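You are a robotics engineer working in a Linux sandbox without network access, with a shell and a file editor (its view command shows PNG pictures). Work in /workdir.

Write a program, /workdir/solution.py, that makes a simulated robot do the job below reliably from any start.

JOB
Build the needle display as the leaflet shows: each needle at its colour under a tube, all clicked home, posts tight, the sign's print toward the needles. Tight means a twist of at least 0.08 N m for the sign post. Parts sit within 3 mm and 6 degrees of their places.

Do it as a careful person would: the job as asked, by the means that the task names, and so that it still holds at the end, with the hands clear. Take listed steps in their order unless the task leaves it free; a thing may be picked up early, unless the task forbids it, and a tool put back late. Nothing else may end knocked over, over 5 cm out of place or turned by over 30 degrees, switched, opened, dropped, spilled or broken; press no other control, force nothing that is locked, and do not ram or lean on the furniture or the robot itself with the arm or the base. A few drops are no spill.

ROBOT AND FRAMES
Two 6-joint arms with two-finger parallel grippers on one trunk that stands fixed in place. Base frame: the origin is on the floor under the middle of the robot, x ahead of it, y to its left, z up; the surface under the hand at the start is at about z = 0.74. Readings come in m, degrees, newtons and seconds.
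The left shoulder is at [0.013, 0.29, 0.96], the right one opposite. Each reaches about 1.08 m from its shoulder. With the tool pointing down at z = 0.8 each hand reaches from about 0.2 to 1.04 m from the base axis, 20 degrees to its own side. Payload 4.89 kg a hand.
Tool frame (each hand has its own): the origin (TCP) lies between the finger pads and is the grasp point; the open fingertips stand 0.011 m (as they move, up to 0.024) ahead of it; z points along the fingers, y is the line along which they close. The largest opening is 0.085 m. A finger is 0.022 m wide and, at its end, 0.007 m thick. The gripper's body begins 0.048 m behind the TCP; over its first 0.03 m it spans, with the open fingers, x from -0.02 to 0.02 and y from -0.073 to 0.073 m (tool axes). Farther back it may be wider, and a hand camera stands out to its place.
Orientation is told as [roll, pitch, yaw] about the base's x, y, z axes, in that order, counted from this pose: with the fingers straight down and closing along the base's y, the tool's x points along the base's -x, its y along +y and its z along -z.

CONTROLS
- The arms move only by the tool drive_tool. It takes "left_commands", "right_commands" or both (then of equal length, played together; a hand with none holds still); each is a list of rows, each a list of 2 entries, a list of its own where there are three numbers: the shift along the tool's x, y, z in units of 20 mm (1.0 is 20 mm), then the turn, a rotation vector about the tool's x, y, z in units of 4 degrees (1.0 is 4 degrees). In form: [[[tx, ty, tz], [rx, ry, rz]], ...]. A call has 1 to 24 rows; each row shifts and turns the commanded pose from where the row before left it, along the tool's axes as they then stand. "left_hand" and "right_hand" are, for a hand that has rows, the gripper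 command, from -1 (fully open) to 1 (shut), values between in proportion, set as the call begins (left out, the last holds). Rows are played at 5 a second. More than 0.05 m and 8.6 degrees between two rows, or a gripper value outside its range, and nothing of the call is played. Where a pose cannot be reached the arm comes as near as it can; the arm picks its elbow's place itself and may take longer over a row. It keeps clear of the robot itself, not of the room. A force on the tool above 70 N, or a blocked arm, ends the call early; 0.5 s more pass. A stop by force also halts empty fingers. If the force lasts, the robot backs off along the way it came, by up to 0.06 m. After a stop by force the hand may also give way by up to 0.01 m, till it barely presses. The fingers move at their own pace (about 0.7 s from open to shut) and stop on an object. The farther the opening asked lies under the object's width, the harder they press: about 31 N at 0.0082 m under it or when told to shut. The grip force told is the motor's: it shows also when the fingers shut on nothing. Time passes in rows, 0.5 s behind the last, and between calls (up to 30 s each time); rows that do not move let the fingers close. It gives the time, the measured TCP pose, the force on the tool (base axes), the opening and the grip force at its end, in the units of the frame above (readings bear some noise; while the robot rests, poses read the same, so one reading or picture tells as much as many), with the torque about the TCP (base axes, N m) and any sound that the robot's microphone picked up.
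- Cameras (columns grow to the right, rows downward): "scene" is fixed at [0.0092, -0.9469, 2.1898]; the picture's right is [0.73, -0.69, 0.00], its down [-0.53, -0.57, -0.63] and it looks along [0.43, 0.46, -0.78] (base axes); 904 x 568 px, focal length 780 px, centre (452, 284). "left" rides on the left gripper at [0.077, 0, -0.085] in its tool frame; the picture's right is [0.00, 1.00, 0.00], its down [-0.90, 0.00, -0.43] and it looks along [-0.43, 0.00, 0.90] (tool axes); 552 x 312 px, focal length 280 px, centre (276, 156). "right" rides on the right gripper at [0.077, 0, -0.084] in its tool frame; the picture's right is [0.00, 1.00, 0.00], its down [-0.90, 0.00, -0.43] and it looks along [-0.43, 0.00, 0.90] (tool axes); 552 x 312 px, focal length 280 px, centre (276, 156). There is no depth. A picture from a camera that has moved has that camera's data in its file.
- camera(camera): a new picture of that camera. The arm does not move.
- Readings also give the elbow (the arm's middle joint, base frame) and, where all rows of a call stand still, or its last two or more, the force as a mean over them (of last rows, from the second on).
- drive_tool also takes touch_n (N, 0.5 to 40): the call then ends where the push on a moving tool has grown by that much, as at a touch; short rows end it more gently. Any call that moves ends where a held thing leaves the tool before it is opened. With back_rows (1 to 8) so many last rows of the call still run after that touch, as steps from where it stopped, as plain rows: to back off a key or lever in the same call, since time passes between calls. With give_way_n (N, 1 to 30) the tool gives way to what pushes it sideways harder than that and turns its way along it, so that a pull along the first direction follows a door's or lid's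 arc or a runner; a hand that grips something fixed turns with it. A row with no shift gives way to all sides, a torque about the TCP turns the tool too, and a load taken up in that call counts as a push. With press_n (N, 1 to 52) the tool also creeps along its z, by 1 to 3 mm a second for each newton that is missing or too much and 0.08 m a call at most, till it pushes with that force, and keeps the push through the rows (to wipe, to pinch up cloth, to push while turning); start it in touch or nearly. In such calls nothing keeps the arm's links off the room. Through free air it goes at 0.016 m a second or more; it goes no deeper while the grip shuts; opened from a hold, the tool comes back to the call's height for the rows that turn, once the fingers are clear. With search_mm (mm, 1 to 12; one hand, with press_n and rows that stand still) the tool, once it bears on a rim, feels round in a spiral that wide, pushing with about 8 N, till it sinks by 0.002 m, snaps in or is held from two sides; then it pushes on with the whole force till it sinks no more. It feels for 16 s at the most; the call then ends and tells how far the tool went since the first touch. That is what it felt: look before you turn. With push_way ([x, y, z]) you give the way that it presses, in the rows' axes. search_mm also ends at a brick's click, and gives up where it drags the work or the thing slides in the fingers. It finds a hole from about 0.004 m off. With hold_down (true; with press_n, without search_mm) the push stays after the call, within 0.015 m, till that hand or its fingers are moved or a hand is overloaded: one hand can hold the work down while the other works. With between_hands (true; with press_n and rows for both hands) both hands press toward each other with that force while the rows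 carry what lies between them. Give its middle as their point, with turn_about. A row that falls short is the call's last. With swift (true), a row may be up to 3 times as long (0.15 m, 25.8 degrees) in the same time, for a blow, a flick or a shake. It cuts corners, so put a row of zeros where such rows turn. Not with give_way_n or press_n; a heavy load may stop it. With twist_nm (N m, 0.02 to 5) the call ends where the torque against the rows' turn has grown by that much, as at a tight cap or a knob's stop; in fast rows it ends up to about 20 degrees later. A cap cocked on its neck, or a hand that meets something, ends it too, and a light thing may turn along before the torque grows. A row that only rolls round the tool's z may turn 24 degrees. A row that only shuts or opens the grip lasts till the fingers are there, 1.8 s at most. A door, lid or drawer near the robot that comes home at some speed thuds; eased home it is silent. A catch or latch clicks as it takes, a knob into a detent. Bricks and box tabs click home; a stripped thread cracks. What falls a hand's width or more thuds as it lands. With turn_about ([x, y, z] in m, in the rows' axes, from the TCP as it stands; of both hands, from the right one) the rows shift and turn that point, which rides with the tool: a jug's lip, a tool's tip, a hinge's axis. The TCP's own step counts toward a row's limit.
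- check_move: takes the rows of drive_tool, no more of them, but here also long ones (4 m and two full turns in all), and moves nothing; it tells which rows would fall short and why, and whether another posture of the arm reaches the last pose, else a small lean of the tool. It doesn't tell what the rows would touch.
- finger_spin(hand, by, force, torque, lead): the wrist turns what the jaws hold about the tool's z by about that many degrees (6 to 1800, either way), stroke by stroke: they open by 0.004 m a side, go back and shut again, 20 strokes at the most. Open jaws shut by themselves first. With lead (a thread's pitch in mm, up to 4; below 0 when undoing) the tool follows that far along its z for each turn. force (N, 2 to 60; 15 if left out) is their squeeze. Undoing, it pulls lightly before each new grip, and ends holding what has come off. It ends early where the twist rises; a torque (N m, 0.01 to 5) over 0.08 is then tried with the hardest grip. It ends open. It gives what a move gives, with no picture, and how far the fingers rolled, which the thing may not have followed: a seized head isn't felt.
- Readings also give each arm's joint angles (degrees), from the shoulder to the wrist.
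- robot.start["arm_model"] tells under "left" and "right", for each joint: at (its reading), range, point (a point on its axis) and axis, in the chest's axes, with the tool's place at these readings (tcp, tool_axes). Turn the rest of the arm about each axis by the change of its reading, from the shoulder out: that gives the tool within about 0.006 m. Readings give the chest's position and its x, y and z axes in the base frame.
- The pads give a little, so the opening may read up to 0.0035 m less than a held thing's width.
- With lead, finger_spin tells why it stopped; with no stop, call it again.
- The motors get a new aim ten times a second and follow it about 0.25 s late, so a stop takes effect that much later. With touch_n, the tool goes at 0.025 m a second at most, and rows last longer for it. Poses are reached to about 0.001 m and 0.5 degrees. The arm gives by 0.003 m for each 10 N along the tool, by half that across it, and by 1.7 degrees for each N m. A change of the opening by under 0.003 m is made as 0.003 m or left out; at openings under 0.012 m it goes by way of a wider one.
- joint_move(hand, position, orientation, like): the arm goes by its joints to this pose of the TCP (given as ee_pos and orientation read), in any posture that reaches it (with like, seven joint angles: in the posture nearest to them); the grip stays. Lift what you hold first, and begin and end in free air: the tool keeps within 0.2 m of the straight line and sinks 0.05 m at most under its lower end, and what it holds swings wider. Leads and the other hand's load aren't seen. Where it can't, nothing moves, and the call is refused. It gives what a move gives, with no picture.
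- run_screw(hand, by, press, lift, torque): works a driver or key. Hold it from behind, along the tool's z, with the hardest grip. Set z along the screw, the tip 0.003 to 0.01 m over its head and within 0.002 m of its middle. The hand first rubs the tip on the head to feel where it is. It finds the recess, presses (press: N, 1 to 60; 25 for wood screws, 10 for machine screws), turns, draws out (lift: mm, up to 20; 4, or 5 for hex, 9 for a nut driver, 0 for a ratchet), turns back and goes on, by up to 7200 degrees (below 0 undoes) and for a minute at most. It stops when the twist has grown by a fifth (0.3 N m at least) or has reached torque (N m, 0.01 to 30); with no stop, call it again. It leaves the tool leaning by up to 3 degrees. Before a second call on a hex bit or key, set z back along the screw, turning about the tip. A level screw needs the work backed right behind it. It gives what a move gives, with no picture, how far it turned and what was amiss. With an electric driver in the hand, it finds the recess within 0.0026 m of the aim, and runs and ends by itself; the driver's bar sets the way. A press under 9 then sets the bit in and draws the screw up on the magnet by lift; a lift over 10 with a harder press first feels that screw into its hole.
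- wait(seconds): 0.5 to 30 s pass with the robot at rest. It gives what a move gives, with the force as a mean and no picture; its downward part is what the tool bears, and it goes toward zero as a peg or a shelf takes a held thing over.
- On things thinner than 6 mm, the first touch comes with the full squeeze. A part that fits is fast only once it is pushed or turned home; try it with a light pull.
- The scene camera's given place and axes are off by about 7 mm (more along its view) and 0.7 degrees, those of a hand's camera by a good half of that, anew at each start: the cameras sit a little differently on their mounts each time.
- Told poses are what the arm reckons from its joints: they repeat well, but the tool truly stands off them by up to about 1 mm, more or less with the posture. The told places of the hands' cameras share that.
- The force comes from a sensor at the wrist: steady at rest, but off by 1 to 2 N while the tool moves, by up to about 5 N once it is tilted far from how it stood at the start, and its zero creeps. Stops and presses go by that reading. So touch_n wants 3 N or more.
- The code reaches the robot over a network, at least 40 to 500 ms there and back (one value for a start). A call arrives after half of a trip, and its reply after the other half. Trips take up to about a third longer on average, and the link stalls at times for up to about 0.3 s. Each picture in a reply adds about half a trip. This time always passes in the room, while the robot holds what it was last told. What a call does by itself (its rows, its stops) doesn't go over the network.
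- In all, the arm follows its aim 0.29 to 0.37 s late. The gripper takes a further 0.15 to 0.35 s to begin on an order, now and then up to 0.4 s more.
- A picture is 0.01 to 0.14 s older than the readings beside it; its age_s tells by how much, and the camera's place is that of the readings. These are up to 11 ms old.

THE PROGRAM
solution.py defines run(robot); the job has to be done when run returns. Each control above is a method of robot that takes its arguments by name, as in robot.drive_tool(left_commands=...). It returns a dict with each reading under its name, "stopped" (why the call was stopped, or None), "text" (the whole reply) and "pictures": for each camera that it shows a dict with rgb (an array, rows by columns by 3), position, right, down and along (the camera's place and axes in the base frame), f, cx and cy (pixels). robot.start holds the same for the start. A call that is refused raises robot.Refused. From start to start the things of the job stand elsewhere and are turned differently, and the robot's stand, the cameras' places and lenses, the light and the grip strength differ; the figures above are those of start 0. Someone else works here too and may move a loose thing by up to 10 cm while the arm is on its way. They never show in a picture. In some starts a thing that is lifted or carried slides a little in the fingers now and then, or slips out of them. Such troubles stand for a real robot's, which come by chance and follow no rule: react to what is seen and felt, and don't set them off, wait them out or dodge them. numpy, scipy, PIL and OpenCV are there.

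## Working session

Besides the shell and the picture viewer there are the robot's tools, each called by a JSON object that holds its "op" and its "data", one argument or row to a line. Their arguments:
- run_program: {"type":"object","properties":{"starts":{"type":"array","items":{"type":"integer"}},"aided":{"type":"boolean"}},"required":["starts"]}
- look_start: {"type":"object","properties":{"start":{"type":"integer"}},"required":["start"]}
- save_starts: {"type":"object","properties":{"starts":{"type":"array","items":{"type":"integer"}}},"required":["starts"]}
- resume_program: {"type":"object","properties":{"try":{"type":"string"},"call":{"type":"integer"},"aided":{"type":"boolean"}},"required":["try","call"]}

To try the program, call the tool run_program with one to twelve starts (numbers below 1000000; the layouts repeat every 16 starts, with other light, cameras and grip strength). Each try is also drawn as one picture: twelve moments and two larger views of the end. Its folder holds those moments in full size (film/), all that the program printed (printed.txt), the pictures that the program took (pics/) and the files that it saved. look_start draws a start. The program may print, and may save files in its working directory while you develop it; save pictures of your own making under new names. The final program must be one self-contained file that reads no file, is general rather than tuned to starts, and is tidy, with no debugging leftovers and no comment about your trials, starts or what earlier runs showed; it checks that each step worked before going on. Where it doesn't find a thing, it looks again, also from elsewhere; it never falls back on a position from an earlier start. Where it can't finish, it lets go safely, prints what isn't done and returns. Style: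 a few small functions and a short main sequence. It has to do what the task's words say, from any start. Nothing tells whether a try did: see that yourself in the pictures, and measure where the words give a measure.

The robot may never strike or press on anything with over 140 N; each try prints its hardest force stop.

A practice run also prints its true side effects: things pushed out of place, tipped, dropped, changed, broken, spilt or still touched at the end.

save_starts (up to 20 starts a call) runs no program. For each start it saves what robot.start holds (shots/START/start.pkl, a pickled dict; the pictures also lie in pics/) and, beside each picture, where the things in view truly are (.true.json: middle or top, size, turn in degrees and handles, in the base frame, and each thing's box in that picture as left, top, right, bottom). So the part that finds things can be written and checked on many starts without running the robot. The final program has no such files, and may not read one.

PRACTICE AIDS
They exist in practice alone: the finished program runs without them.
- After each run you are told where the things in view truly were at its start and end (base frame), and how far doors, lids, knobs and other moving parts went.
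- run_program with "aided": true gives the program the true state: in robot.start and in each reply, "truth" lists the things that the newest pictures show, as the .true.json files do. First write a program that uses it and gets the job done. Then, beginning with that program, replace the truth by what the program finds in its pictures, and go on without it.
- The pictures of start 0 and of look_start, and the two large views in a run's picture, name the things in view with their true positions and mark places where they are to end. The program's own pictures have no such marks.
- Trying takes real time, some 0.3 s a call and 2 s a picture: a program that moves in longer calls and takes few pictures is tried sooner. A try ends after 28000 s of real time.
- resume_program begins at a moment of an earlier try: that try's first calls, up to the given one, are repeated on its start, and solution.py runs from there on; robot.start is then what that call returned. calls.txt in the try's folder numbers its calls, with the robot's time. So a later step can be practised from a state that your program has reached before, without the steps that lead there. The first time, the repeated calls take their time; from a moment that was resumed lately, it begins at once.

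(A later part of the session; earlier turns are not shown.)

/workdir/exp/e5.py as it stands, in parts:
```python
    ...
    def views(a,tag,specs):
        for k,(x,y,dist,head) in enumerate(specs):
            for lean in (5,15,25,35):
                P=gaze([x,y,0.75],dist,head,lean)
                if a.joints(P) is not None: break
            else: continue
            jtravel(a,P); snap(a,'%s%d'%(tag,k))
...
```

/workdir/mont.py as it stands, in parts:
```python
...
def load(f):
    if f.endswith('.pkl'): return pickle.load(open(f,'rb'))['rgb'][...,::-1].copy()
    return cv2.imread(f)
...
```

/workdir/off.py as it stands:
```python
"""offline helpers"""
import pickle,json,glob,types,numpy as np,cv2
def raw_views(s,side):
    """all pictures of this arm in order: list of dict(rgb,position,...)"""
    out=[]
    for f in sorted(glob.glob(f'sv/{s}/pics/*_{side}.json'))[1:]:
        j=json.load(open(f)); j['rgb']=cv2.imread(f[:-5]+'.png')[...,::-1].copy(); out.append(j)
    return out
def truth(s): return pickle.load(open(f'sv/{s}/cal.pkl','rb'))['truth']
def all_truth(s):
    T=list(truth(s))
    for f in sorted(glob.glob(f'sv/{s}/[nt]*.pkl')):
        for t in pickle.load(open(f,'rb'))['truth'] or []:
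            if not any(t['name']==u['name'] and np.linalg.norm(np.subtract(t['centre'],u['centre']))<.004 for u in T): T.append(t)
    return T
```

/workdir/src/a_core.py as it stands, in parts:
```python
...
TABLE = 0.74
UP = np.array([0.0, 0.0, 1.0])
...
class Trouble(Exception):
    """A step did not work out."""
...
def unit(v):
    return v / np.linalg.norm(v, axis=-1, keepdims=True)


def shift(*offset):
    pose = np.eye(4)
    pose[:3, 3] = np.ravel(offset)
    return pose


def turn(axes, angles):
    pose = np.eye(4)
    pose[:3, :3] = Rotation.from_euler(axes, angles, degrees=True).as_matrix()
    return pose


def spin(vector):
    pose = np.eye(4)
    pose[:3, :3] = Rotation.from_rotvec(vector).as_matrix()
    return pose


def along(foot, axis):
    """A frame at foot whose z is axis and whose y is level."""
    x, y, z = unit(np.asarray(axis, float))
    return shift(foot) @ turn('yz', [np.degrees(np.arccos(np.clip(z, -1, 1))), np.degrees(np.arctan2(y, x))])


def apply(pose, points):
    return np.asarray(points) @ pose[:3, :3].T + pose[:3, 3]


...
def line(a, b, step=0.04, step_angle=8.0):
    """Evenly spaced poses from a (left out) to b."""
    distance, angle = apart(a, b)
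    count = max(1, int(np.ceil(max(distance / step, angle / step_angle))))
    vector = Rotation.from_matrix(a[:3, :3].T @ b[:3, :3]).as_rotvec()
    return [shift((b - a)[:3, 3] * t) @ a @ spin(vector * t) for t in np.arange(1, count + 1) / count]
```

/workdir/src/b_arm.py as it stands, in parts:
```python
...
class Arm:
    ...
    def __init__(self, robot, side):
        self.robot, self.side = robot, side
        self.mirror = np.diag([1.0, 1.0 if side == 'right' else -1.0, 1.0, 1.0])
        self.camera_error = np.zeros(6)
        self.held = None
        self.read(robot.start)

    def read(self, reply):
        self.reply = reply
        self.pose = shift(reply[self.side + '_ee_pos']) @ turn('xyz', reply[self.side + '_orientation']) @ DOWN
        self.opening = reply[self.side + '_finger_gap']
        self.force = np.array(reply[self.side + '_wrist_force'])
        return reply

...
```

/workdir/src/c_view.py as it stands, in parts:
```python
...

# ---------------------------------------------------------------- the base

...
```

View /workdir/view/a.png

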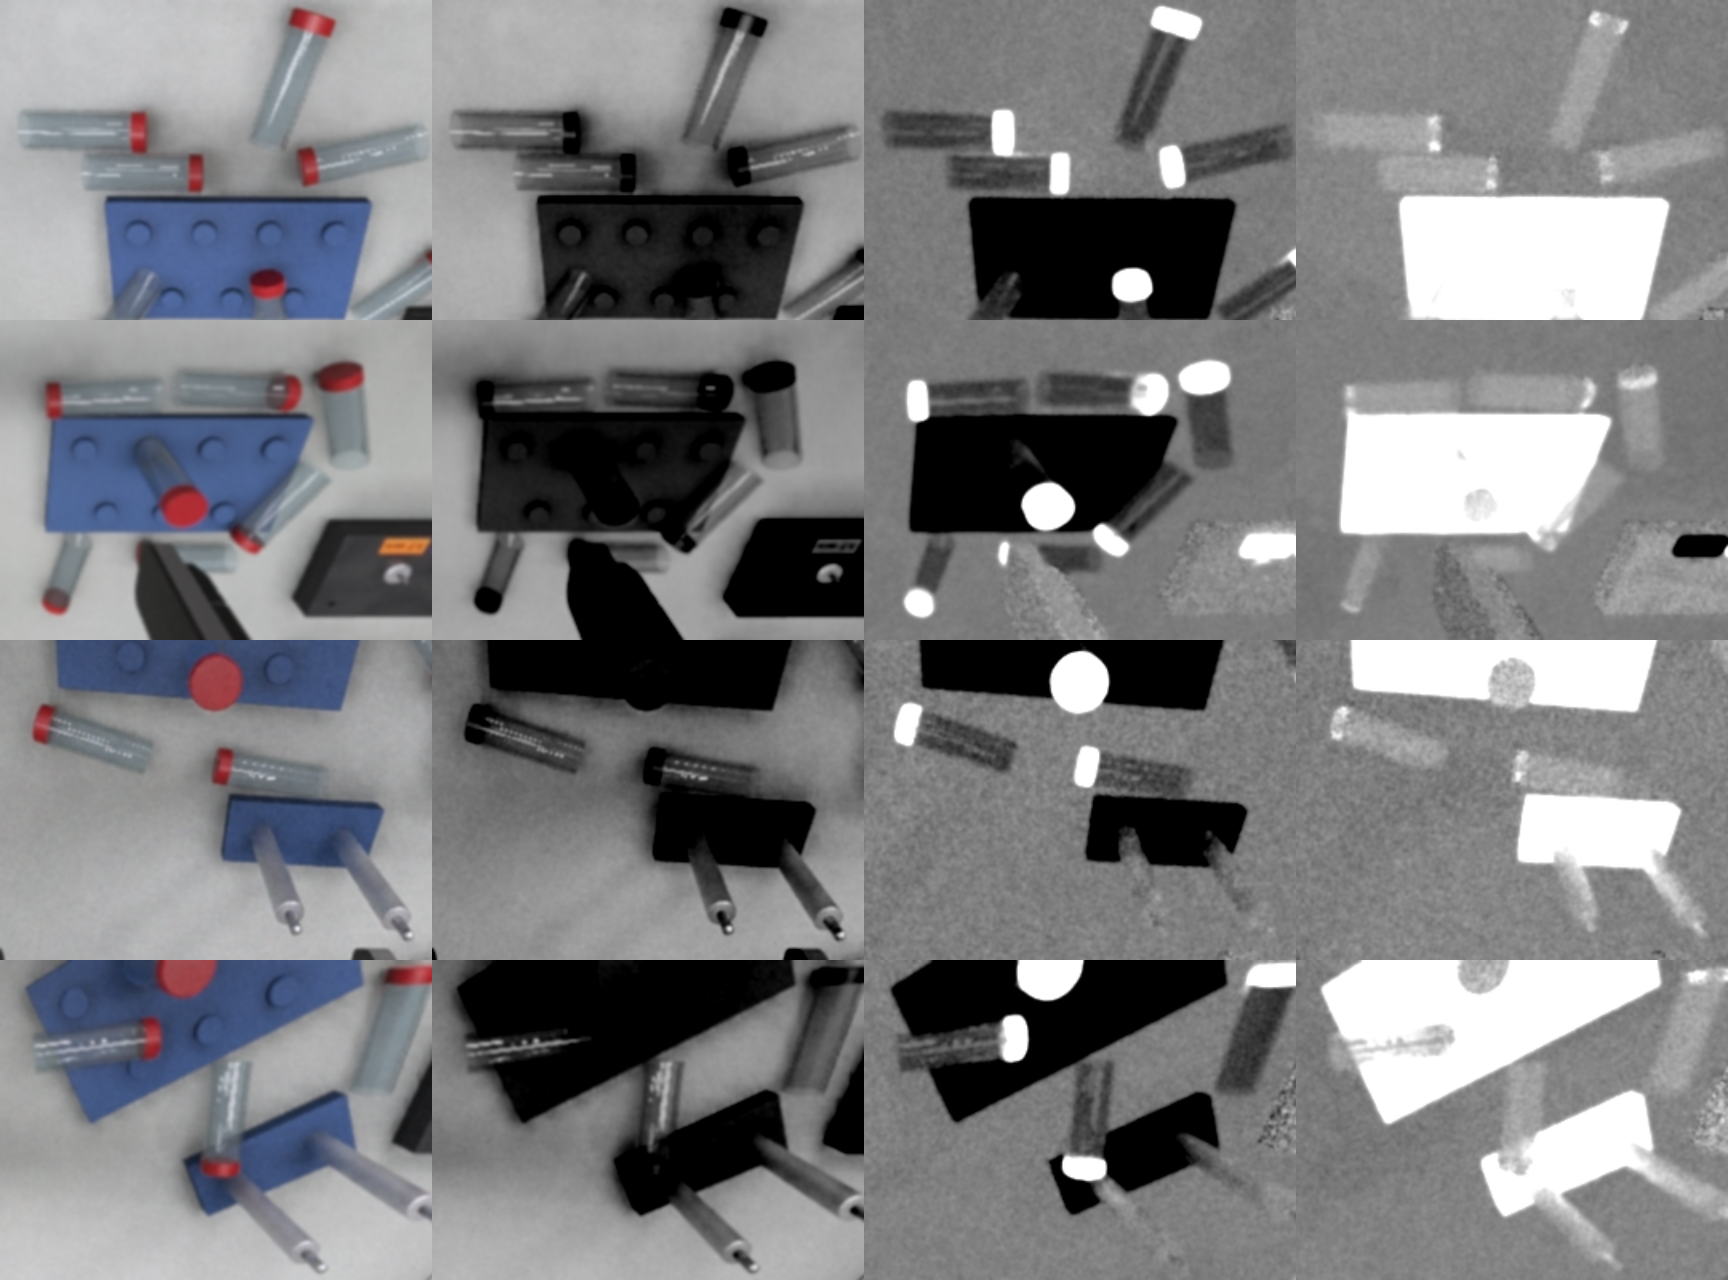

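```bash
cd /workdir && mkdir -p old && cp src/*.py old/ && rm src/c_view.py && cat > src/c_shapes.py <<'E'


# ---------------------------------------------------------------- shapes

def rim(bottom, top, *half):
    """Points along a prism's edges, each with its stretch of edge and the normals of its two faces."""
    if len(half) == 1:
        angles = np.linspace(0, 2 * np.pi, 16, endpoint=False)
        ring = 1.01 * half[0] * np.stack([np.cos(angles), np.sin(angles), 0 * angles], 1)
    else:
        ring = np.array([[1, -1, 0], [1, 1, 0], [-1, 1, 0], [-1, -1, 0]]) * [*half, 0]
    faces, rows = unit(np.cross(np.roll(ring, -1, 0) - ring, UP)), []
    spacing = max(0.005, max(half) / 20)
    for corner, following, face, before in zip(ring, np.roll(ring, -1, 0), faces, np.roll(faces, 1, 0)):
        for a, b, other in ((corner + bottom * UP, corner + top * UP, before),
                            (corner + bottom * UP, following + bottom * UP, -UP),
                            (corner + top * UP, following + top * UP, UP)):
            count = int(np.ceil(np.linalg.norm(b - a) / spacing))
            rows += [[a + (b - a) * (i + 0.5) / count, (b - a) / count, face, other] for i in range(count)]
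    return np.array(rows).transpose(1, 0, 2)


class Shape:
    """Prisms stacked along z, each (paint, bottom, top, radius) or (paint, bottom, top, half x, half y)."""

    def __init__(self, *pieces):
        self.pieces = pieces
        self.paint, bottom, top, *half = pieces[0]
        self.anchor, self.radius = (bottom + top) / 2, min(half)      # of the piece that is easiest to see
        self.rims = [(paint, rim(*size)) for paint, *size in pieces]
        self.points = np.concatenate([points for _, (points, *_) in self.rims])

    def distance(self, points):
        """How far points, given in the shape's frame, are from it; negative inside."""
        nearest = np.inf
        for _, bottom, top, *half in self.pieces:
            flat = np.hypot(points[..., :1], points[..., 1:2]) if len(half) == 1 else np.abs(points[..., :2])
            gaps = np.concatenate([flat - half, np.abs(points[..., 2:] - (bottom + top) / 2) - (top - bottom) / 2], -1)
            nearest = np.minimum(nearest, np.linalg.norm(np.maximum(gaps, 0), axis=-1) + np.minimum(gaps.max(-1), 0))
        return nearest


COLOURS = ['white', 'pink', 'yellow', 'green', 'blue', 'purple', 'orange']
SHAPES = {colour: Shape((colour, 0, 0.021, 0.006), (None, 0.021, 0.026, 0.004), ('shaft', 0.026, 0.054, 0.0014))
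          for colour in COLOURS}
SHAPES['tube'] = Shape(('red', 0.065, 0.075, 0.0125), ('glass', 0, 0.065, 0.012))
SHAPES['post'] = Shape(('steel', 0.01, 0.104, 0.008), (None, 0, 0.01, 0.003), ('shaft', 0.104, 0.12, 0.003))
SHAPES['sign'] = Shape(('red', 0, 0.034, 0.01, 0.172))


class Thing:
    """Something on the table; a needle's kind is its colour."""

    def __init__(self, kind, pose, shape=None):
        self.kind, self.pose, self.shape = kind, pose, shape or SHAPES[kind]

    @property
    def anchor(self):
        return apply(self.pose, self.shape.anchor * UP)

    def distance(self, points):
        return self.shape.distance((points - self.pose[:3, 3]) @ self.pose[:3, :3])


def tip_reach(opening):
    """How far the fingertips stand ahead of the TCP."""
    return np.sqrt(0.057 ** 2 - (opening / 2 - 0.005) ** 2) - 0.034


def finger_points(opening):
    """Points on the surface of the finger on the tool's +y side."""
    profile = np.array([[0, -0.038], [0, 0], [0.007, 0], [0.0135, -0.006], [0.0135, -0.028], [0.03, -0.047]])
    profile = profile + [opening / 2, tip_reach(opening)]
    return np.array([[x, *(a + (b - a) * t)] for a, b in zip(profile, profile[1:])
                     for t in np.linspace(0, 1, int(np.linalg.norm(b - a) / 0.006) + 2)[1:]
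                     for x in np.linspace(-0.011, 0.011, 4)])
E
cat > src/d_view.py <<'E'


# ---------------------------------------------------------------- pictures

# A tint is (red - green, blue - green, lightness) in logarithms, counted from the table's grey.
PAINTS = {'pink': (0.52, 0.25), 'yellow': (0.17, -1.3), 'green': (-0.86, -0.53), 'blue': (-0.69, 0.61),
          'purple': (0.49, 0.82), 'orange': (0.67, -0.82), 'red': (1.1, 0.08), 'board': (-0.24, 0.36),
          'glass': (-0.09, 0.035), 'steel': (-0.03, 0.08), 'white': (0, 0, 0.6), 'shaft': (0, 0, -1.5)}


class View:
    """A picture with its camera's geometry, corrected by what the arm has learnt about its camera."""

    def __init__(self, picture, arm):
        self.rgb = picture['rgb'].astype(np.float32)
        if arm.grey is None:
            pixels = self.rgb.reshape(-1, 3)
            arm.grey = np.median(pixels[np.argsort(pixels.sum(1))[len(pixels) * 6 // 10:-len(pixels) // 8]], 0)
        self.rgb /= arm.grey
        red, green, blue = np.log(cv2.GaussianBlur(self.rgb, (0, 0), 0.7) + 0.04).transpose(2, 0, 1)
        self.tint = np.stack([red - green, blue - green, (red + green + blue) / 3], -1)
        table = (np.abs(self.tint) < [0.06, 0.06, 0.4]).all(-1)
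        self.tint -= np.median(self.tint[table], 0) if table.mean() > 0.1 else 0
        self.focal, self.middle = picture['f'], np.array([picture['cx'], picture['cy']])
        self.told = shift(picture['position'])
        self.told[:3, :3] = Rotation.from_matrix(
            np.stack([picture['right'], picture['down'], picture['along']], 1)).as_matrix()
        self.correct(arm.camera_error)
        self.hidden, self.maps = np.zeros(red.shape, np.uint8), {}
        for side in (1, -1):
            finger = np.concatenate([finger_points(arm.opening), [[0.02, 0.07, -0.055], [0.02, 0.01, -0.055]]])
            outline = cv2.convexHull(np.int32(self.pixels(apply(arm.pose, finger * [1, side, 1]))))
            cv2.polylines(cv2.fillPoly(self.hidden, [outline], 1), [outline], True, 1, 10)

    def correct(self, error):
        self.pose = self.told @ shift(error[:3]) @ spin(error[3:])
        self.eye = self.pose[:3, 3]

    def pixels(self, points):
        local = (np.asarray(points) - self.eye) @ self.pose[:3, :3]
        return local[..., :2] / np.maximum(local[..., 2:], 1e-3) * self.focal + self.middle

    def at_height(self, pixels, z):
        rays = (np.asarray(pixels, float) - self.middle) / self.focal @ self.pose[:3, :2].T + self.pose[:3, 2]
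        return self.eye + rays * (z - self.eye[2]) / np.minimum(rays[..., 2:], -1e-3)

    def sample(self, image, points):
        """The image's values where these points show; nan outside it."""
        pixels = self.pixels(points)
        return ndimage.map_coordinates(image, [pixels[..., 1], pixels[..., 0]], order=1, cval=np.nan)

    def likeness(self, paint):
        """For each pixel, about 1 for this paint and 0 or less for the table; nan behind the fingers."""
        if paint not in self.maps:
            tint = np.float32(PAINTS[paint])
            gap = np.linalg.norm(self.tint[..., :len(tint)] - tint, axis=-1) / np.linalg.norm(tint)
            self.maps[paint] = np.where(self.hidden, np.nan, 1 - np.log2(1 + gap))
        return self.maps[paint]


def contrast(view, paint, edges, poses):
    """For each pose, the summed contrast along a prism's outline, and the length of outline in view."""
    points, stretch, face, other = edges
    eyes = np.einsum('nji,nj->ni', poses[:, :3, :3], view.eye - poses[:, :3, 3])
    facing = [(points * normal).sum(1) - eyes @ normal.T for normal in (face, other)]
    pose, edge = np.nonzero(facing[0] * facing[1] < 0)
    rays = points[edge] - eyes[pose]
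    outward = np.cross(stretch[edge], rays)
    length = np.linalg.norm(outward, axis=1) / (rays * rays).sum(1) * view.focal
    outward = unit(outward * np.sign((outward * (face + other)[edge]).sum(1, keepdims=True)))
    step = outward * np.linalg.norm(rays, axis=1, keepdims=True) * 1.4 / view.focal
    inner, outer = (view.sample(view.likeness(paint), np.einsum('nij,nj->ni', poses[pose, :3, :3], points[edge] + s)
                                + poses[pose, :3, 3]) for s in (-step, step))
    value = np.tanh(2 * (inner - outer))
    seen = np.isfinite(value)
    return [np.bincount(pose[seen], w[seen], len(poses)) for w in (value * length, length)]


def scores(shape, poses, views):
    """How well the shape, in each of these poses, shows in the views: 0 not at all, 1 perfectly."""
    parts = []
    for paint, edges in shape.rims:
        if paint:
            total, length = np.sum([contrast(view, paint, edges, np.asarray(poses)) for view in views], 0)
            parts.append(total / (length + 20))
    return np.mean(parts, 0)


def refine(thing, views, spread, rounds=12):
    """Fits a thing's pose to the views, within about spread (x, y, z, three turns); gives its score."""
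    scatter = np.random.default_rng(0).normal(size=(rounds, 16, 6)) * spread
    for level, steps in enumerate(scatter):
        steps = np.concatenate([steps, -steps]) * 0.8 ** level
        best = np.argsort(scores(thing.shape, nudged(thing, steps), views))[-5:]
        thing.pose = nudged(thing, steps[best].mean(0, keepdims=True))[0]
    thing.score = scores(thing.shape, [thing.pose], views)[0]
    return thing.score


def nudged(thing, steps):
    """The thing's poses after small shifts, and turns about its anchor."""
    poses, turns = np.tile(thing.pose, (len(steps), 1, 1)), Rotation.from_rotvec(steps[:, 3:], True).as_matrix()
    poses[:, :3, :3] = turns @ thing.pose[:3, :3]
    poses[:, :3, 3] = thing.anchor + steps[:, :3] + turns @ (thing.pose[:3, 3] - thing.anchor)
    return poses


def spots(views, paint, radius):
    """The places above the table where several views show a patch of this paint, the clearest first."""
    patches, found = [], []
    for view in views:
        size = 0.6 * radius * view.focal / (view.eye[2] - TABLE)
        image = np.nan_to_num(view.likeness(paint)).clip(-0.5, 1)
        patch = cv2.GaussianBlur(image, (0, 0), size) - cv2.GaussianBlur(image, (0, 0), 2.5 * size)
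        patches.append(np.where(view.hidden, np.nan, patch))
    for view, patch in zip(views, patches):
        rows, columns = np.nonzero((patch > 0.06) & (patch == ndimage.maximum_filter(np.nan_to_num(patch), 7)))
        for i in np.argsort(-patch[rows, columns])[:25]:
            points = view.at_height([columns[i], rows[i]], TABLE + np.arange(0.004, 0.1, 0.002)[:, None])
            values = np.array([other.sample(image, points) for other, image in zip(views, patches)])
            strength = (np.nansum(values, 0) - np.nan_to_num(values).max(0)) / np.isfinite(values).sum(0).clip(2)
            found.append((strength.max(), points[strength.argmax()]))
    places = []
    for strength, point in sorted(found, key=lambda spot: -spot[0]):
        if strength > 0.03 and all(np.linalg.norm(point - other) > 1.3 * radius for other in places):
            places.append(point)
    return places
E
python3 - <<'E'
s=open('old/c_view.py').read()
base=s[s.index('# ---------------------------------------------------------------- the base'):]
print(base[:200])
E
cat > src/e_base.py <<'E'


# ---------------------------------------------------------------- the base

# The base's frame lies on its top, in the middle of the row of labels; x points to the collars.
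BASE_TOP = TABLE + 0.025
LABELS = {colour: np.array([0.0, 0.042 * (3 - i), 0.0]) for i, colour in enumerate(COLOURS)}
LABEL_HALF = np.array([0.017, 0.007])
COLLAR_X, HOLE_X, HOLE_Y = 0.023, 0.0645, 0.158


def label_middle(view, middle, angle, colour):
    """The pixel of a label's middle, from the places of its four edges."""
    axes = turn('z', angle)[:3, :2].T
    channel, steps = view.rgb[..., colour.argmax()], np.linspace(0.003, -0.003, 25)
    for k in (0, 1):
        edges = []
        for sign in (1, -1):
            points = (middle + sign * (LABEL_HALF[k] + steps)[:, None, None] * axes[k]
                      + np.linspace(-0.75, 0.75, 21)[:, None] * LABEL_HALF[1 - k] * axes[1 - k])
            profile = view.sample(channel, points).mean(1)
            profile -= (colour.max() + profile[:4].mean()) / 2
            i = np.argmax(profile > 0)
            if i == 0:
                return None
            edges.append(np.interp(0, profile[i - 1:i + 1], steps[i - 1:i + 1]))
        middle = middle + axes[k] * (edges[0] - edges[1]) / 2
    return view.pixels(middle)


def label_candidates(view):
    """The colours and middle pixels of all patches that have a label's size."""
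    vivid, found = 2 * view.rgb.max(2) - view.rgb.min(2), []
    for level in (1.15, 0.95, 0.75, 1.35, 0.6):
        for outline in cv2.findContours(np.uint8(vivid > level), cv2.RETR_LIST, cv2.CHAIN_APPROX_NONE)[0]:
            if len(outline) < 30:
                continue
            flat = np.float32(view.at_height(outline[:, 0], BASE_TOP)[:, :2] * 1000)
            (x, y), (long, short), angle = cv2.minAreaRect(flat)
            if long < short:
                long, short, angle = short, long, angle + 90
            if 30 < long < 38 and 11 < short < 17 and cv2.contourArea(flat) > 0.78 * long * short:
                inside = cv2.fillPoly(np.zeros(vivid.shape, np.uint8), [outline], 1) > 0
                tint = np.median(view.tint[inside], 0)[:2]
                colour = min(COLOURS, key=lambda name: np.linalg.norm(tint - PAINTS[name][:2]))
                pixel = label_middle(view, np.array([x / 1000, y / 1000, BASE_TOP]), angle,
                                     np.median(view.rgb[inside], 0))
                if pixel is not None and all(np.linalg.norm(pixel - other) > 5 for _, other in found):
                    found.append((colour, pixel))
    return found


def rough_base(view, labels):
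    """The base's frame from two or more labels of one view."""
    names = sorted(labels, key=COLOURS.index)
    places = view.at_height([labels[name] for name in names], BASE_TOP)
    x, y, _ = places[0] - places[-1]
    heading = turn('z', np.degrees(np.arctan2(-x, y)))
    return shift(np.mean(places - apply(heading, [LABELS[name] for name in names]), 0)) @ heading


def find_labels(view):
    """The pixels of the base's labels by colour: the largest set of candidates that fits the row."""
    candidates, best = label_candidates(view), {}
    for pair in map(dict, itertools.combinations(candidates, 2)):
        if len(pair) == 2:
            base = rough_base(view, pair)
            fitting = {colour: pixel for colour, pixel in candidates if np.linalg.norm(
                view.at_height(pixel, BASE_TOP) - apply(base, LABELS[colour])) < 0.008}
            best = max(best, fitting, key=len)
    return best if len(best) > 1 else {}


def calibrate(views):
    """The camera's mounting error and the base's frame that explain the labels in all views."""
    sightings = [(view, labels) for view, labels in ((v, find_labels(v)) for v in views) if labels]
    if len(sightings) < 3:
        raise Trouble('the labels on the base are not in view')
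    rough = rough_base(*max(sightings, key=lambda s: len(s[1])))

    def misfit(x):
        base, errors = rough @ shift(x[6:9]) @ spin(x[9] * UP), [x[:3] / 0.04, x[3:6] / 0.08, x[8:9] / 0.004]
        for view, labels in sightings:
            view.correct(x[:6])
            errors += [view.pixels(apply(base, LABELS[name])) - pixel for name, pixel in labels.items()]
        return np.concatenate(errors)

    fit = least_squares(misfit, np.zeros(10), x_scale=0.01, loss='soft_l1', f_scale=0.4)
    if np.abs(fit.fun).mean() > 0.4:
        raise Trouble('the views of the base do not agree')
    return fit.x[:6], rough @ shift(fit.x[6:9]) @ spin(fit.x[9] * UP)
E
sed -i 's/        self.camera_error = np.zeros(6)/        self.camera_error, self.grey = np.zeros(6), None/' src/b_arm.py
cat >> off.py <<'E'
def load_src(g):
    for f in sorted(glob.glob('src/*.py')): exec(compile(open(f).read(),f,'exec'),g)
def fake_arm(g,side,err=None): return types.SimpleNamespace(side=side,grey=None,opening=.085,camera_error=np.zeros(6) if err is None else err,pose=None)
def mkview(g,p,arm):
    T=np.eye(4); T[:3,:3]=np.stack([p['right'],p['down'],p['along']],1); T[:3,3]=p['position']
    C=np.eye(4); C[:3,:3]=np.array([[0,1,0],[-.9014,0,-.4329],[-.4329,0,.9014]]).T; C[:3,3]=[.077,0,-.085]
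    arm.pose=T@np.linalg.inv(C); return g['View'](p,arm)
def views_of(g,s,side):
    err,base=pickle.load(open('sv/cal.pkl','rb'))[s,side]; arm=fake_arm(g,side,err)
    return [mkview(g,p,arm) for p in raw_views(s,side)],base
def draw(g,v,things,scale=2):
    im=cv2.resize(np.clip(v.rgb*170,0,255).astype(np.uint8)[...,::-1],None,fx=scale,fy=scale,interpolation=cv2.INTER_CUBIC)
    for t in things:
        e=g['apply'](np.linalg.inv(t.pose),v.eye)
        for paint,(p,st,a,b) in t.shape.rims:
            m=((p-e)*a).sum(1)*((p-e)*b).sum(1)<0
            for q,d in zip(p[m],st[m]):
                u=(v.pixels(g['apply'](t.pose,[q-d*.25,q+d*.25]))+.5)*scale-.5
                if np.abs(u).max()<4000: cv2.line(im,tuple(np.int32(u[0]*8)),tuple(np.int32(u[1]*8)),(0,255,0),1,cv2.LINE_AA,3)
    return im
def sheet(out,ims,cols):
    while len(ims)%cols: ims.append(np.zeros_like(ims[0]))
    cv2.imwrite(out,np.vstack([np.hstack(ims[i:i+cols]) for i in range(0,len(ims),cols)]))
E
cat > t8.py <<'E'
from off import *
G=globals(); load_src(G)
import time
C={}
for s in range(16):
    old=pickle.load(open(f'sv/{s}/cal.pkl','rb'))
    for side,k in (('left','L'),('right','R')):
        arm=fake_arm(G,side); t=time.time(); V=[mkview(G,p,arm) for p in raw_views(s,side)]
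        e,b=calibrate(V[:4]); e2,b2=calibrate(V); C[s,side]=(e,b)
        print(s,side,[len(find_labels(v)) for v in V],np.round(b[:3,3],4),'vs old',np.round((b-old[k][1])[:3,3]*1000,1),'vs all',np.round((b-b2)[:3,3]*1000,1),np.round((e-e2)*1000,1),round(time.time()-t,1))
pickle.dump(C,open('sv/cal.pkl','wb'))
E
python3 t8.py
```

```text
# ---------------------------------------------------------------- the base

# The base's frame lies on its top, in the middle of the row of labels; x points to the collars.
COLOURS = ['white', 'pink'
0 left [7, 5, 5, 3, 0, 0, 0, 6, 6, 6] [ 0.8134 -0.101   0.7648] vs old [-0.   0.   0.1] vs all [ 0.2 -0.   0.3] [ 0.1  0.7 -0.2  2.8  0.2 -2.8] 3.2
0 right [7, 3, 5, 7, 6, 5, 3, 0, 6, 6, 2, 6] [ 0.8124 -0.0988  0.7648] vs old [-0. -0.  0.] vs all [ 0.  -0.  -0.2] [-0.  -0.1  0.2  0.2  0.1 -1.2] 3.6
1 left [7, 7, 5, 3, 3, 0, 4, 5, 2, 6] [0.8123 0.0489 0.7652] vs old [-0.  0.  0.] vs all [-0.2  0.1 -0.3] [-0.7  0.5 -0.1  3.   2.5  4.6] 2.8
1 right [6, 3, 5, 7, 5, 4, 0, 0, 2, 2, 0, 5] [0.812  0.0497 0.7652] vs old [-0. -0.  0.] vs all [-0.  -0.   0.1] [ 0.   0.1 -0.   0.2 -0.1 -0.1] 2.9
2 left [7, 6, 5, 3, 4, 0, 4, 5, 0, 6] [0.8638 0.0498 0.7642] vs old [-0.  0.  0.] vs all [-0.2  0.   0.2] [-0.7  0.6 -0.2  2.3  2.5  3.4] 2.7
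2 right [7, 2, 5, 7, 5, 4, 0, 0, 3, 3, 0, 7] [0.8627 0.0511 0.7658] vs old [ 0.  0. -0.] vs all [ 0.2  0.  -0.4] [ 0.  -0.1  0.3  0.4 -0.4  0.6] 3.1
3 left [6, 4, 5, 3, 0, 0, 2, 5, 5, 6] [ 0.8146 -0.0494  0.7644] vs old [-0.   0.  -0.1] vs all [ 0.1 -0.  -0.1] [-0.1 -0.7  0.3 -2.5  0.4 -2.3] 2.3
3 right [7, 3, 5, 7, 4, 4, 2, 0, 6, 5, 0, 7] [ 0.8123 -0.0489  0.7652] vs old [ 0.  0. -0.] vs all [-0.4  0.   0.1] [ 0.3  0.3 -0.3  0.9 -0.6 -4. ] 3.4
4 left [7, 7, 5, 3, 0, 0, 2, 6, 6, 7] [ 0.8127 -0.049   0.7649] vs old [-0. -0. -0.] vs all [-0.3 -0.  -0.1] [-0.4 -0.  -0.  -0.3  0.6  4.9] 2.7
4 right [7, 4, 6, 5, 5, 5, 0, 0, 5, 4, 0, 7] [ 0.8116 -0.0501  0.7664] vs old [-0.4 -0.8  2.5] vs all [ 0.   0.  -0.3] [ 0.  -0.1  0.1  0.3 -0.5  1.2] 3.5
5 left [7, 7, 5, 3, 2, 0, 3, 6, 4, 7] [ 8.131e-01 -2.000e-04  7.648e-01] vs old [-0. -0. -0.] vs all [0.1 0.  0.2] [-0.1  0.4 -0.1  1.4  0.7 -0.7] 2.9
5 right [7, 3, 5, 7, 5, 3, 0, 0, 3, 3, 0, 6] [8.122e-01 4.000e-04 7.648e-01] vs old [-0. -0.  0.] vs all [ 0.3 -0.  -0.4] [ 0.1 -0.7  0.4 -1.8 -1.   2.5] 3.6
6 left [7, 7, 5, 3, 0, 0, 2, 6, 6, 7] [ 0.8141 -0.0498  0.7653] vs old [0. 0. 0.] vs all [-0.1  0.  -0.3] [ 0.4 -0.2 -0.2 -0.1 -1.7 -1. ] 3.2
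6 right [7, 3, 5, 7, 5, 5, 0, 0, 4, 4, 0, 6] [ 0.8127 -0.0492  0.7656] vs old [-0. -0.  0.] vs all [-0.5 -0.   0. ] [-0.1  0.4 -0.4  1.4  1.6 -5.3] 3.7
7 left [7, 6, 5, 3, 0, 0, 2, 6, 5, 6] [ 0.8141 -0.0506  0.7654] vs old [-0.   0.  -0.1] vs all [0.1 0.  0.2] [ 0.1  0.6 -0.3  2.2  0.2 -2.3] 3.1
7 right [6, 3, 5, 6, 4, 4, 0, 0, 4, 3, 0, 6] [ 0.8127 -0.049   0.7643] vs old [ 0.1  0.  -0. ] vs all [-0.   0.  -0.2] [-0.2  0.   0.1  0.5  0.9 -0.9] 3.9
8 left [6, 5, 5, 3, 0, 0, 2, 5, 3, 6] [ 0.8624 -0.0506  0.7638] vs old [-0.  0. -0.] vs all [ 0.1  0.  -0.3] [ 0.1 -0.6  0.4 -1.6 -0.3 -1.3] 3.8
8 right [6, 3, 5, 7, 5, 4, 0, 0, 3, 4, 0, 6] [ 0.8641 -0.0504  0.7665] vs old [ 0. -0.  0.] vs all [-0.1  0.   0.1] [ 0.2  0.1 -0.2  0.2 -0.9 -0.8] 4.1
9 left [7, 6, 5, 3, 3, 0, 4, 5, 3, 7] [0.8138 0.0502 0.766 ] vs old [-0.  0.  0.] vs all [ 0.  -0.   0.6] [ 0.1  0.4 -0.5  0.3 -0.2 -2.5] 4.7
9 right [6, 3, 5, 7, 6, 3, 0, 0, 3, 2, 0, 4] [0.8124 0.0512 0.7653] vs old [-0.  0.  0.] vs all [-0.1 -0.  -0.2] [-0.2 -0.6  0.3 -2.   1.4 -0.9] 4.2
10 left [7, 5, 5, 3, 0, 0, 0, 5, 5, 6] [ 0.814  -0.0998  0.7646] vs old [-0.  0.  0.] vs all [ 0.3  0.  -0.2] [ 0.5 -0.4  0.3 -0.9 -1.3 -3.7] 3.8
10 right [7, 3, 5, 7, 5, 6, 2, 0, 7, 5, 0, 7] [ 0.8135 -0.0994  0.7641] vs old [-0.  0.  0.] vs all [-0.2 -0.   0.3] [ 0.7 -0.1  0.  -0.6 -2.8 -2.2] 6.5
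11 left [6, 6, 5, 3, 2, 0, 3, 6, 4, 6] [8.126e-01 1.000e-04 7.649e-01] vs old [-0.  0. -0.] vs all [-0.1  0.  -0.2] [-0.1 -0.1  0.  -0.1  0.2  1.5] 4.1
11 right [7, 3, 5, 7, 4, 3, 0, 0, 3, 4, 0, 6] [ 8.133e-01 -8.000e-04  7.652e-01] vs old [-0. -0.  0.] vs all [ 0.1 -0.  -0.3] [-0.3 -0.4  0.3 -1.1  0.9  1.2] 4.8
12 left [7, 6, 5, 3, 2, 0, 2, 6, 5, 6] [ 8.124e-01 -2.000e-04  7.654e-01] vs old [ 0.1  0.  -0.1] vs all [-0.1  0.1 -0.2] [-0.3  0.4 -0.1  2.1  1.   3.4] 4.5
12 right [7, 3, 5, 7, 5, 3, 0, 0, 3, 3, 0, 6] [ 0.8122 -0.001   0.7644] vs old [0. 0. 0.] vs all [ 0.  -0.  -0.1] [-0.2 -0.3  0.3 -1.1  1.  -0.1] 4.3
13 left [7, 6, 5, 3, 2, 0, 3, 6, 4, 6] [ 8.129e-01 -6.000e-04  7.645e-01] vs old [ 0. -0. -0.] vs all [-0.   0.  -0.4] [-0.1 -0.4  0.3 -0.8  0.4  1.6] 4.2
13 right [6, 3, 5, 7, 5, 3, 0, 0, 3, 3, 0, 4] [ 8.145e-01 -3.000e-04  7.651e-01] vs old [-0. -0. -0.] vs all [-0.3  0.   0. ] [ 0.4 -0.2 -0.2 -1.1 -1.  -2.9] 3.7
14 left [6, 6, 5, 3, 2, 0, 2, 6, 3, 4] [8.131e-01 8.000e-04 7.652e-01] vs old [ 0. -0.  0.] vs all [-0.1  0.  -0. ] [-0.1  0.  -0.2  0.2  0.5  0.3] 3.6
14 right [6, 3, 5, 7, 5, 3, 0, 0, 3, 4, 0, 5] [ 8.119e-01 -8.000e-04  7.638e-01] vs old [-0.  0.  0.] vs all [ 0.1 -0.  -0.6] [-0.4 -0.5  0.4 -0.9  1.7 -0. ] 3.7
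15 left [6, 6, 5, 3, 0, 0, 2, 5, 5, 7] [ 0.8139 -0.0498  0.7653] vs old [0. 0. 0.] vs all [ 0.1 -0.   0. ] [-0.3 -0.   0.1 -0.1  1.4 -0.1] 3.5
15 right [7, 3, 5, 7, 4, 5, 0, 0, 5, 5, 0, 7] [ 0.8114 -0.05    0.7642] vs old [ 0. -0.  0.] vs all [ 0.  -0.  -0.8] [ 0.5 -0.9  0.5 -2.1 -1.8 -2. ] 4.3
```

```bash
cd /workdir && sed -i 's/C\[s,side\]=(e,b)/C[s,side]=(e2,b2)/' t8.py && python3 t8.py >/dev/null && cat > src/f_find.py <<'E'


# ---------------------------------------------------------------- finding the things

AXES = [UP] + [turn('yz', [90 + tilt, yaw])[:3, 2] for tilt in (0, -12, 12) for yaw in range(0, 360, 8)]
AIMS = np.array([along(np.zeros(3), axis) for axis in AXES])


def fit_rod(kind, spot, views):
    """The needle, tube or post that best fits the views with its anchor near this spot."""
    shape = SHAPES[kind]
    poses = shift(spot) @ AIMS @ shift(0, 0, -shape.anchor)
    rough = np.where(poses[:, 2, 3] > TABLE - 0.004, scores(shape, poses, views), -1)
    rod = Thing(kind, poses[rough.argmax()])
    turning = 0 if rough.argmax() == 0 else 4
    refine(rod, views, [0.002] * 3 + [turning] * 3, 14)
    return rod


def find_rods(views, kind, count):
    shape, found = SHAPES[kind], []
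    rods = [fit_rod(kind, spot, views) for spot in spots(views, shape.paint, shape.radius)[:count]]
    for rod in sorted(rods, key=lambda rod: -rod.score):
        if all(other.distance(rod.anchor) > 0.5 * shape.radius for other in found):
            found.append(rod)
    return found
E
cat > t9.py <<'E'
from off import *
G=globals(); load_src(G)
import time,sys
for s in range(16):
    V,base=views_of(G,s,'right'); T=[t for t in all_truth(s) if 'tube' in t['name']]; t0=time.time()
    F=find_rods(V[4:],'tube',20); out=[]
    for r in F:
        c=apply(r.pose,[0,0,.0375]); d=min((c-t['centre'] for t in T),key=np.linalg.norm)*1000
        out.append('%.2f'%r.score+(str(np.round(d,1).tolist()).replace(' ','') if np.linalg.norm(d)<8 else '(-)'))
    print(s,round(time.time()-t0,1),' '.join(out[:10]))
E
python3 t9.py
```

```text
0 9.9 0.63[-1.1,1.6,2.4] 0.52[-0.8,1.5,1.1] 0.49[0.8,1.8,3.9] 0.49[-0.7,1.0,0.5] 0.47[-1.7,1.6,2.9] 0.47[-0.8,1.9,0.4] 0.34(-) 0.32(-) 0.24(-) 0.22(-)
1 6.9 0.58[-0.7,-0.5,-0.3] 0.57[-0.8,-0.0,0.4] 0.57[-0.4,-0.1,1.6] 0.52[-1.1,-0.5,1.2] 0.51[-0.4,-1.8,-2.1] 0.46[-1.3,-0.4,1.6] 0.46[-2.9,0.3,-1.3] 0.28(-) 0.26(-) 0.21(-)
2 9.5 0.60[-0.2,1.8,1.3] 0.60[-0.1,0.3,2.0] 0.58[-0.5,1.2,2.2] 0.56[-0.0,1.6,0.7] 0.52[0.3,0.4,2.7] 0.50[-0.1,1.8,0.9] 0.42[-0.4,1.8,1.7] 0.29(-) 0.27(-) 0.20(-)
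3 9.7 0.63[0.4,1.2,-0.3] 0.63[-0.1,0.4,1.8] 0.62[-0.2,0.9,0.5] 0.62[0.2,-0.0,1.0] 0.60[0.9,0.5,-1.2] 0.46[0.7,-0.1,1.9] 0.30(-) 0.26(-) 0.25(-) 0.20(-)
4 9.4 0.63[-0.9,-0.2,3.8] 0.60[-0.4,-0.3,-0.1] 0.59[-1.2,0.4,2.3] 0.59[-1.7,-0.5,3.5] 0.58[-0.2,-1.0,2.7] 0.55[-1.6,0.1,4.0] 0.38[-0.2,-1.8,1.4] 0.26(-) 0.25(-) 0.21(-)
5 8.7 0.63[-0.7,0.4,1.2] 0.57[-1.1,-0.2,1.3] 0.55[-0.3,0.2,0.6] 0.54[-0.8,0.6,0.4] 0.52[-0.4,0.5,1.7] 0.48[-0.5,-0.4,1.3] 0.31(-) 0.28(-) 0.23(-) 0.22(-)
6 10.7 0.59[0.6,0.6,2.5] 0.57[0.5,0.3,1.9] 0.56[1.6,0.4,-0.7] 0.54[0.1,0.6,0.2] 0.52[0.7,-0.7,-1.2] 0.43[-0.9,-0.3,-0.3] 0.38[-0.4,1.1,1.6] 0.22(-) 0.22(-) 0.22(-)
7 9.2 0.49[-0.2,1.1,1.1] 0.49[-0.2,1.6,-1.2] 0.48[-0.0,1.1,-1.1] 0.48[0.6,-0.2,3.2] 0.44[-1.0,1.0,0.4] 0.37(-) 0.31(-) 0.28[-0.8,0.8,0.3] 0.24(-) 0.22(-)
8 9.5 0.54[1.5,-0.4,-0.2] 0.50[2.5,-0.3,1.6] 0.49[1.6,-0.8,1.0] 0.45(-) 0.45[1.5,-1.3,0.4] 0.42[2.6,-2.5,7.1] 0.32[1.0,-0.5,1.6] 0.24(-) 0.22(-) 0.20(-)
9 8.5 0.63[1.2,2.0,-1.4] 0.61[-0.4,1.0,1.0] 0.57[-0.5,0.7,2.5] 0.51[-0.3,1.2,1.2] 0.45[-0.7,1.4,1.4] 0.44[-0.7,0.2,2.1] 0.37[-0.5,1.4,1.6] 0.26(-) 0.20(-) 0.18(-)
10 10.1 0.66[1.0,0.9,-0.6] 0.62[0.7,0.3,-1.3] 0.61[0.1,0.2,-0.3] 0.57[1.5,-1.7,-2.8] 0.56[0.8,0.4,-1.0] 0.50[2.2,-0.9,-5.0] 0.29(-) 0.27(-) 0.21(-) 0.20(-)
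11 8.7 0.54[0.0,-0.0,1.6] 0.52[-0.5,-0.8,1.0] 0.50[-0.0,-1.4,0.3] 0.49[0.6,-0.3,-1.1] 0.46[2.7,-0.9,-4.9] 0.36[-0.1,-0.8,1.0] 0.35[0.2,-1.1,1.2] 0.22(-) 0.21(-) 0.20(-)
12 9.0 0.59[-1.6,-0.6,1.4] 0.51[-1.4,-1.0,-0.2] 0.50[-1.4,-1.0,1.4] 0.49[0.1,-1.3,-2.0] 0.46[-0.3,-0.6,-1.4] 0.45[-0.8,-1.4,1.2] 0.43[-1.1,-1.6,1.1] 0.23(-) 0.22(-) 0.19(-)
13 7.1 0.57[1.7,-0.7,1.8] 0.50[1.8,-0.5,-0.1] 0.48[1.4,-0.2,1.2] 0.47[1.9,-0.2,0.3] 0.46[2.2,-0.4,-0.7] 0.35[1.6,0.1,0.6] 0.34(-) 0.32[1.0,0.0,1.6] 0.31(-) 0.21(-)
14 7.2 0.53[-1.1,-0.3,-0.3] 0.52[1.1,-0.3,-2.0] 0.51[-1.3,-0.7,0.2] 0.48[-1.3,0.3,1.4] 0.47[-1.5,-1.3,-3.8] 0.44[4.4,-0.7,-4.1] 0.35[-1.1,-1.2,-0.0] 0.30(-) 0.23(-) 0.20(-)
15 5.5 0.54[-1.4,0.4,1.7] 0.52[-1.4,0.3,0.5] 0.49[-1.1,-0.8,1.9] 0.48[-1.2,0.8,-0.0] 0.47[-1.8,-0.3,-0.5] 0.29(-) 0.26(-) 0.25(-) 0.23(-) 0.21(-)
```

```bash
cd /workdir && cat > t10.py <<'E'
from off import *
G=globals(); load_src(G)
ims=[]
for s,idx in ((0,6),(0,7),(3,6),(10,6)):
    V,base=views_of(G,s,'right')
    F=find_rods(V[4:],'tube',10)[:8]
    im=draw(G,V[idx],F,3); x0={6:450,7:200}[idx]; ims.append(im[0:680,x0:x0+950])
sheet('view/a.png',ims,2)
E
python3 t10.py
```

```text
(no output)
```

View /workdir/view/a.png

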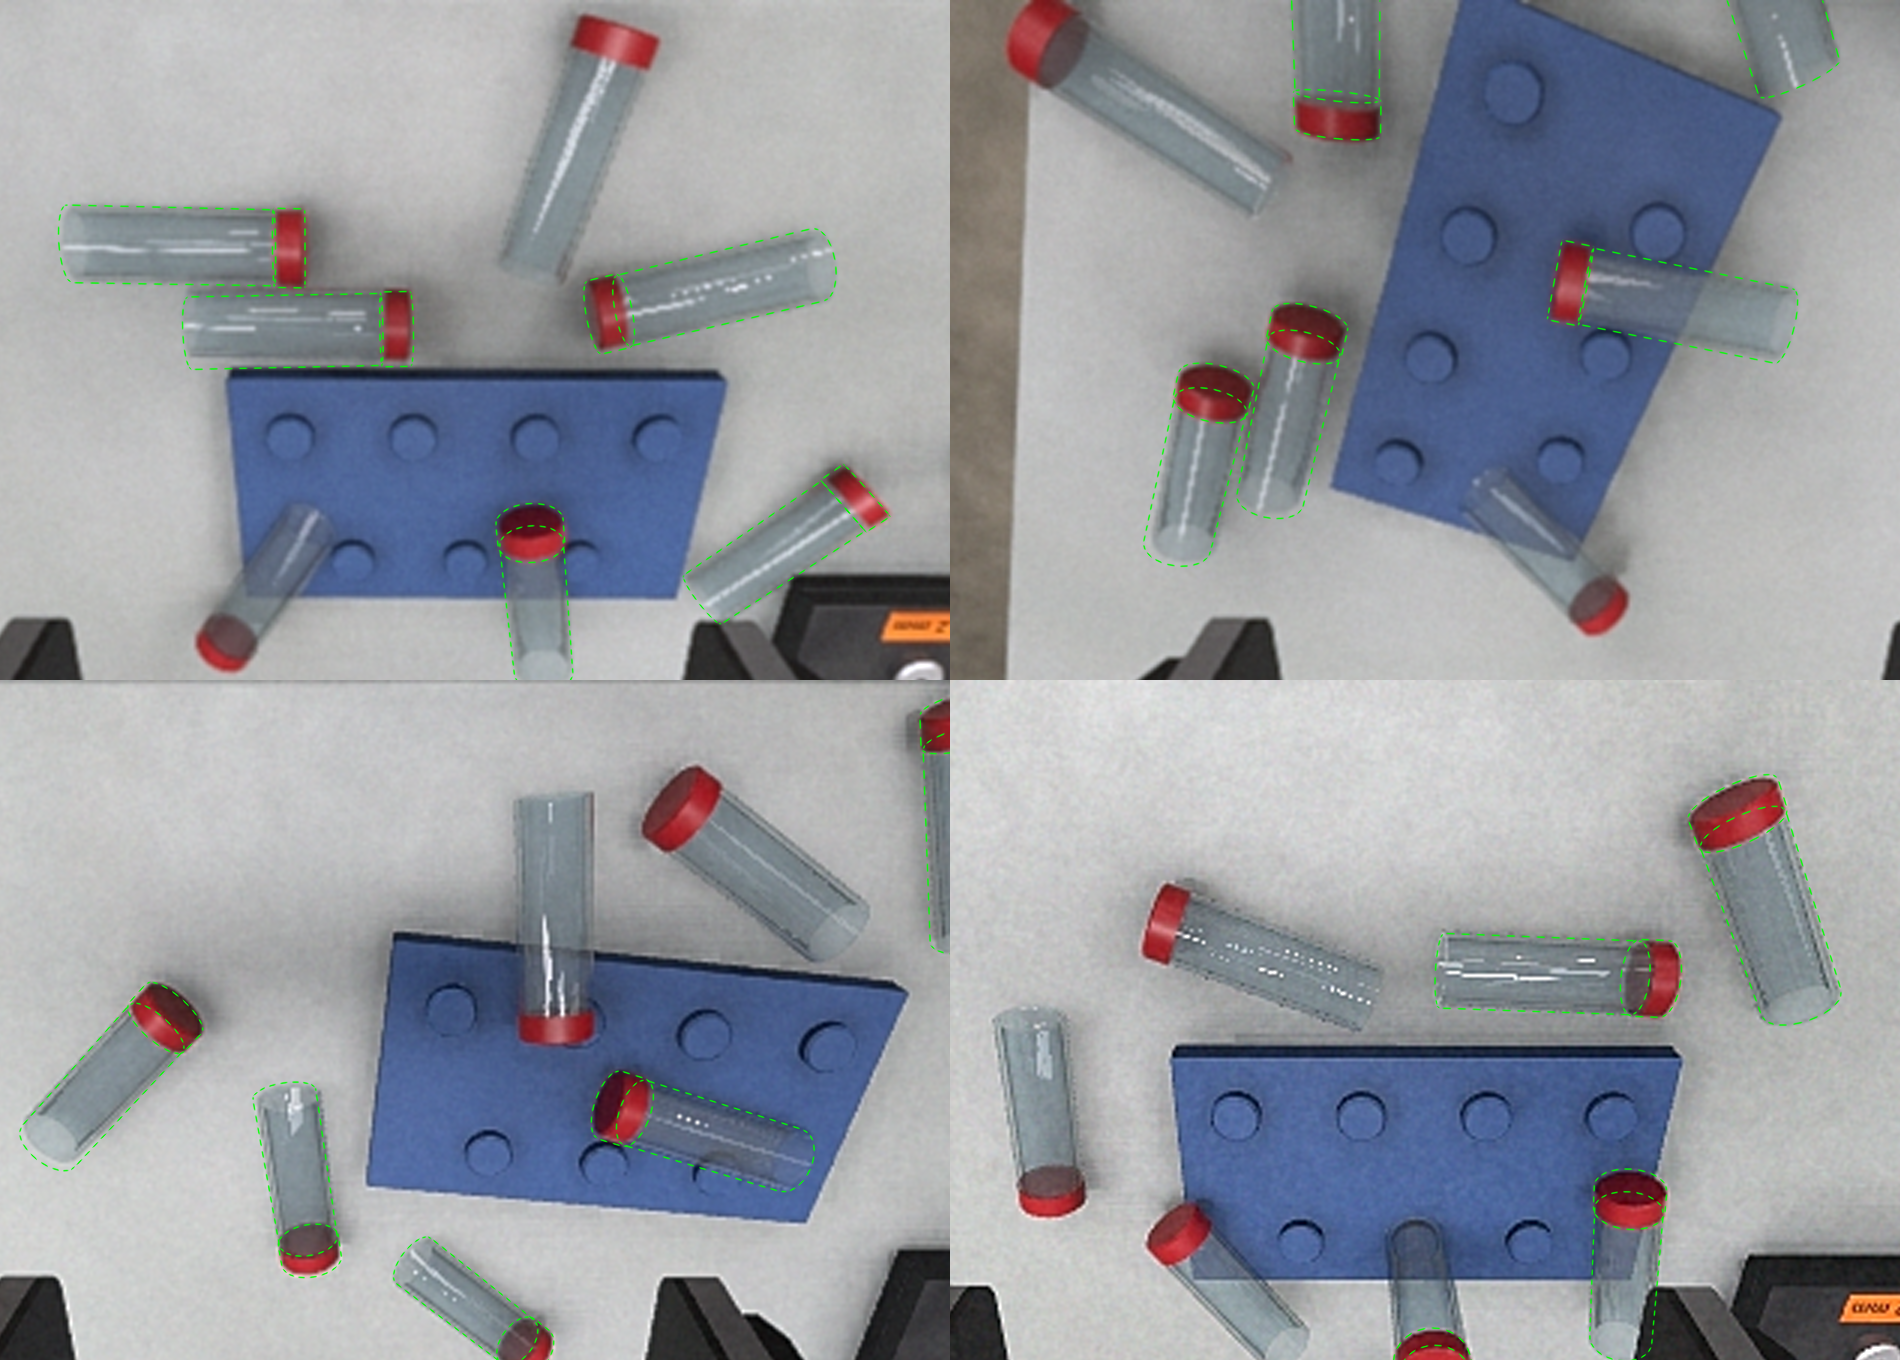

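```bash
cd /workdir && cat > t11.py <<'E'
from off import *
G=globals(); load_src(G)
import copy
data=[]
for s in (0,3,5,6,10,12):
    V,base=views_of(G,s,'right'); V=V[4:]
    F=[r for r in find_rods(V,'tube',20) if r.score>.5][:3]
    data+=[(r,V,all_truth(s)) for r in F]
def ev(rc,hc,rg,L=0.0):
    sh=Shape(('red',.075-hc,.075,rc),('glass',L,.075-hc,rg)); sc=[];E=[]
    for r,V,T in data:
        t=Thing('tube',r.pose.copy(),sh); sc.append(refine(t,V,[.001]*3+[2]*3,10))
        c=apply(t.pose,[0,0,.0375]); E.append(min((c-t['centre'] for t in T),key=np.linalg.norm)*1000)
    print(rc,hc,rg,L,'%.3f'%np.mean(sc),np.round(np.mean(E,0),1),np.round(np.std(E,0),1))
for rg in (.012,.0115,.011,.0105): ev(.0125,.01,rg)
for rc in (.012,.0115): ev(rc,.01,.011)
for hc in (.009,.008,.007): ev(.012,hc,.011)
ev(.012,.009,.011,.001)
E
python3 t11.py
```

```text
0.0125 0.01 0.012 0.0 0.597 [-0.1  0.4  0.8] [0.9 0.7 1.1]
0.0125 0.01 0.0115 0.0 0.626 [-0.2  0.5  0.9] [0.9 0.7 1.1]
0.0125 0.01 0.011 0.0 0.644 [-0.2  0.5  0.9] [0.9 0.7 1. ]
0.0125 0.01 0.0105 0.0 0.652 [-0.2  0.6  1.1] [0.8 0.7 1. ]
0.012 0.01 0.011 0.0 0.656 [-0.2  0.5  1.1] [0.8 0.7 1. ]
0.0115 0.01 0.011 0.0 0.660 [-0.2  0.5  1.2] [0.8 0.7 1.1]
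0.012 0.009 0.011 0.0 0.664 [-0.   0.6  1.1] [0.8 0.7 1.1]
0.012 0.008 0.011 0.0 0.660 [0.1 0.7 1.1] [1.  0.8 1. ]
0.012 0.007 0.011 0.0 0.645 [0.3 0.8 1. ] [1.2 0.9 1. ]
0.012 0.009 0.011 0.001 0.667 [-0.   0.7  1.2] [0.9 0.8 1.2]
```

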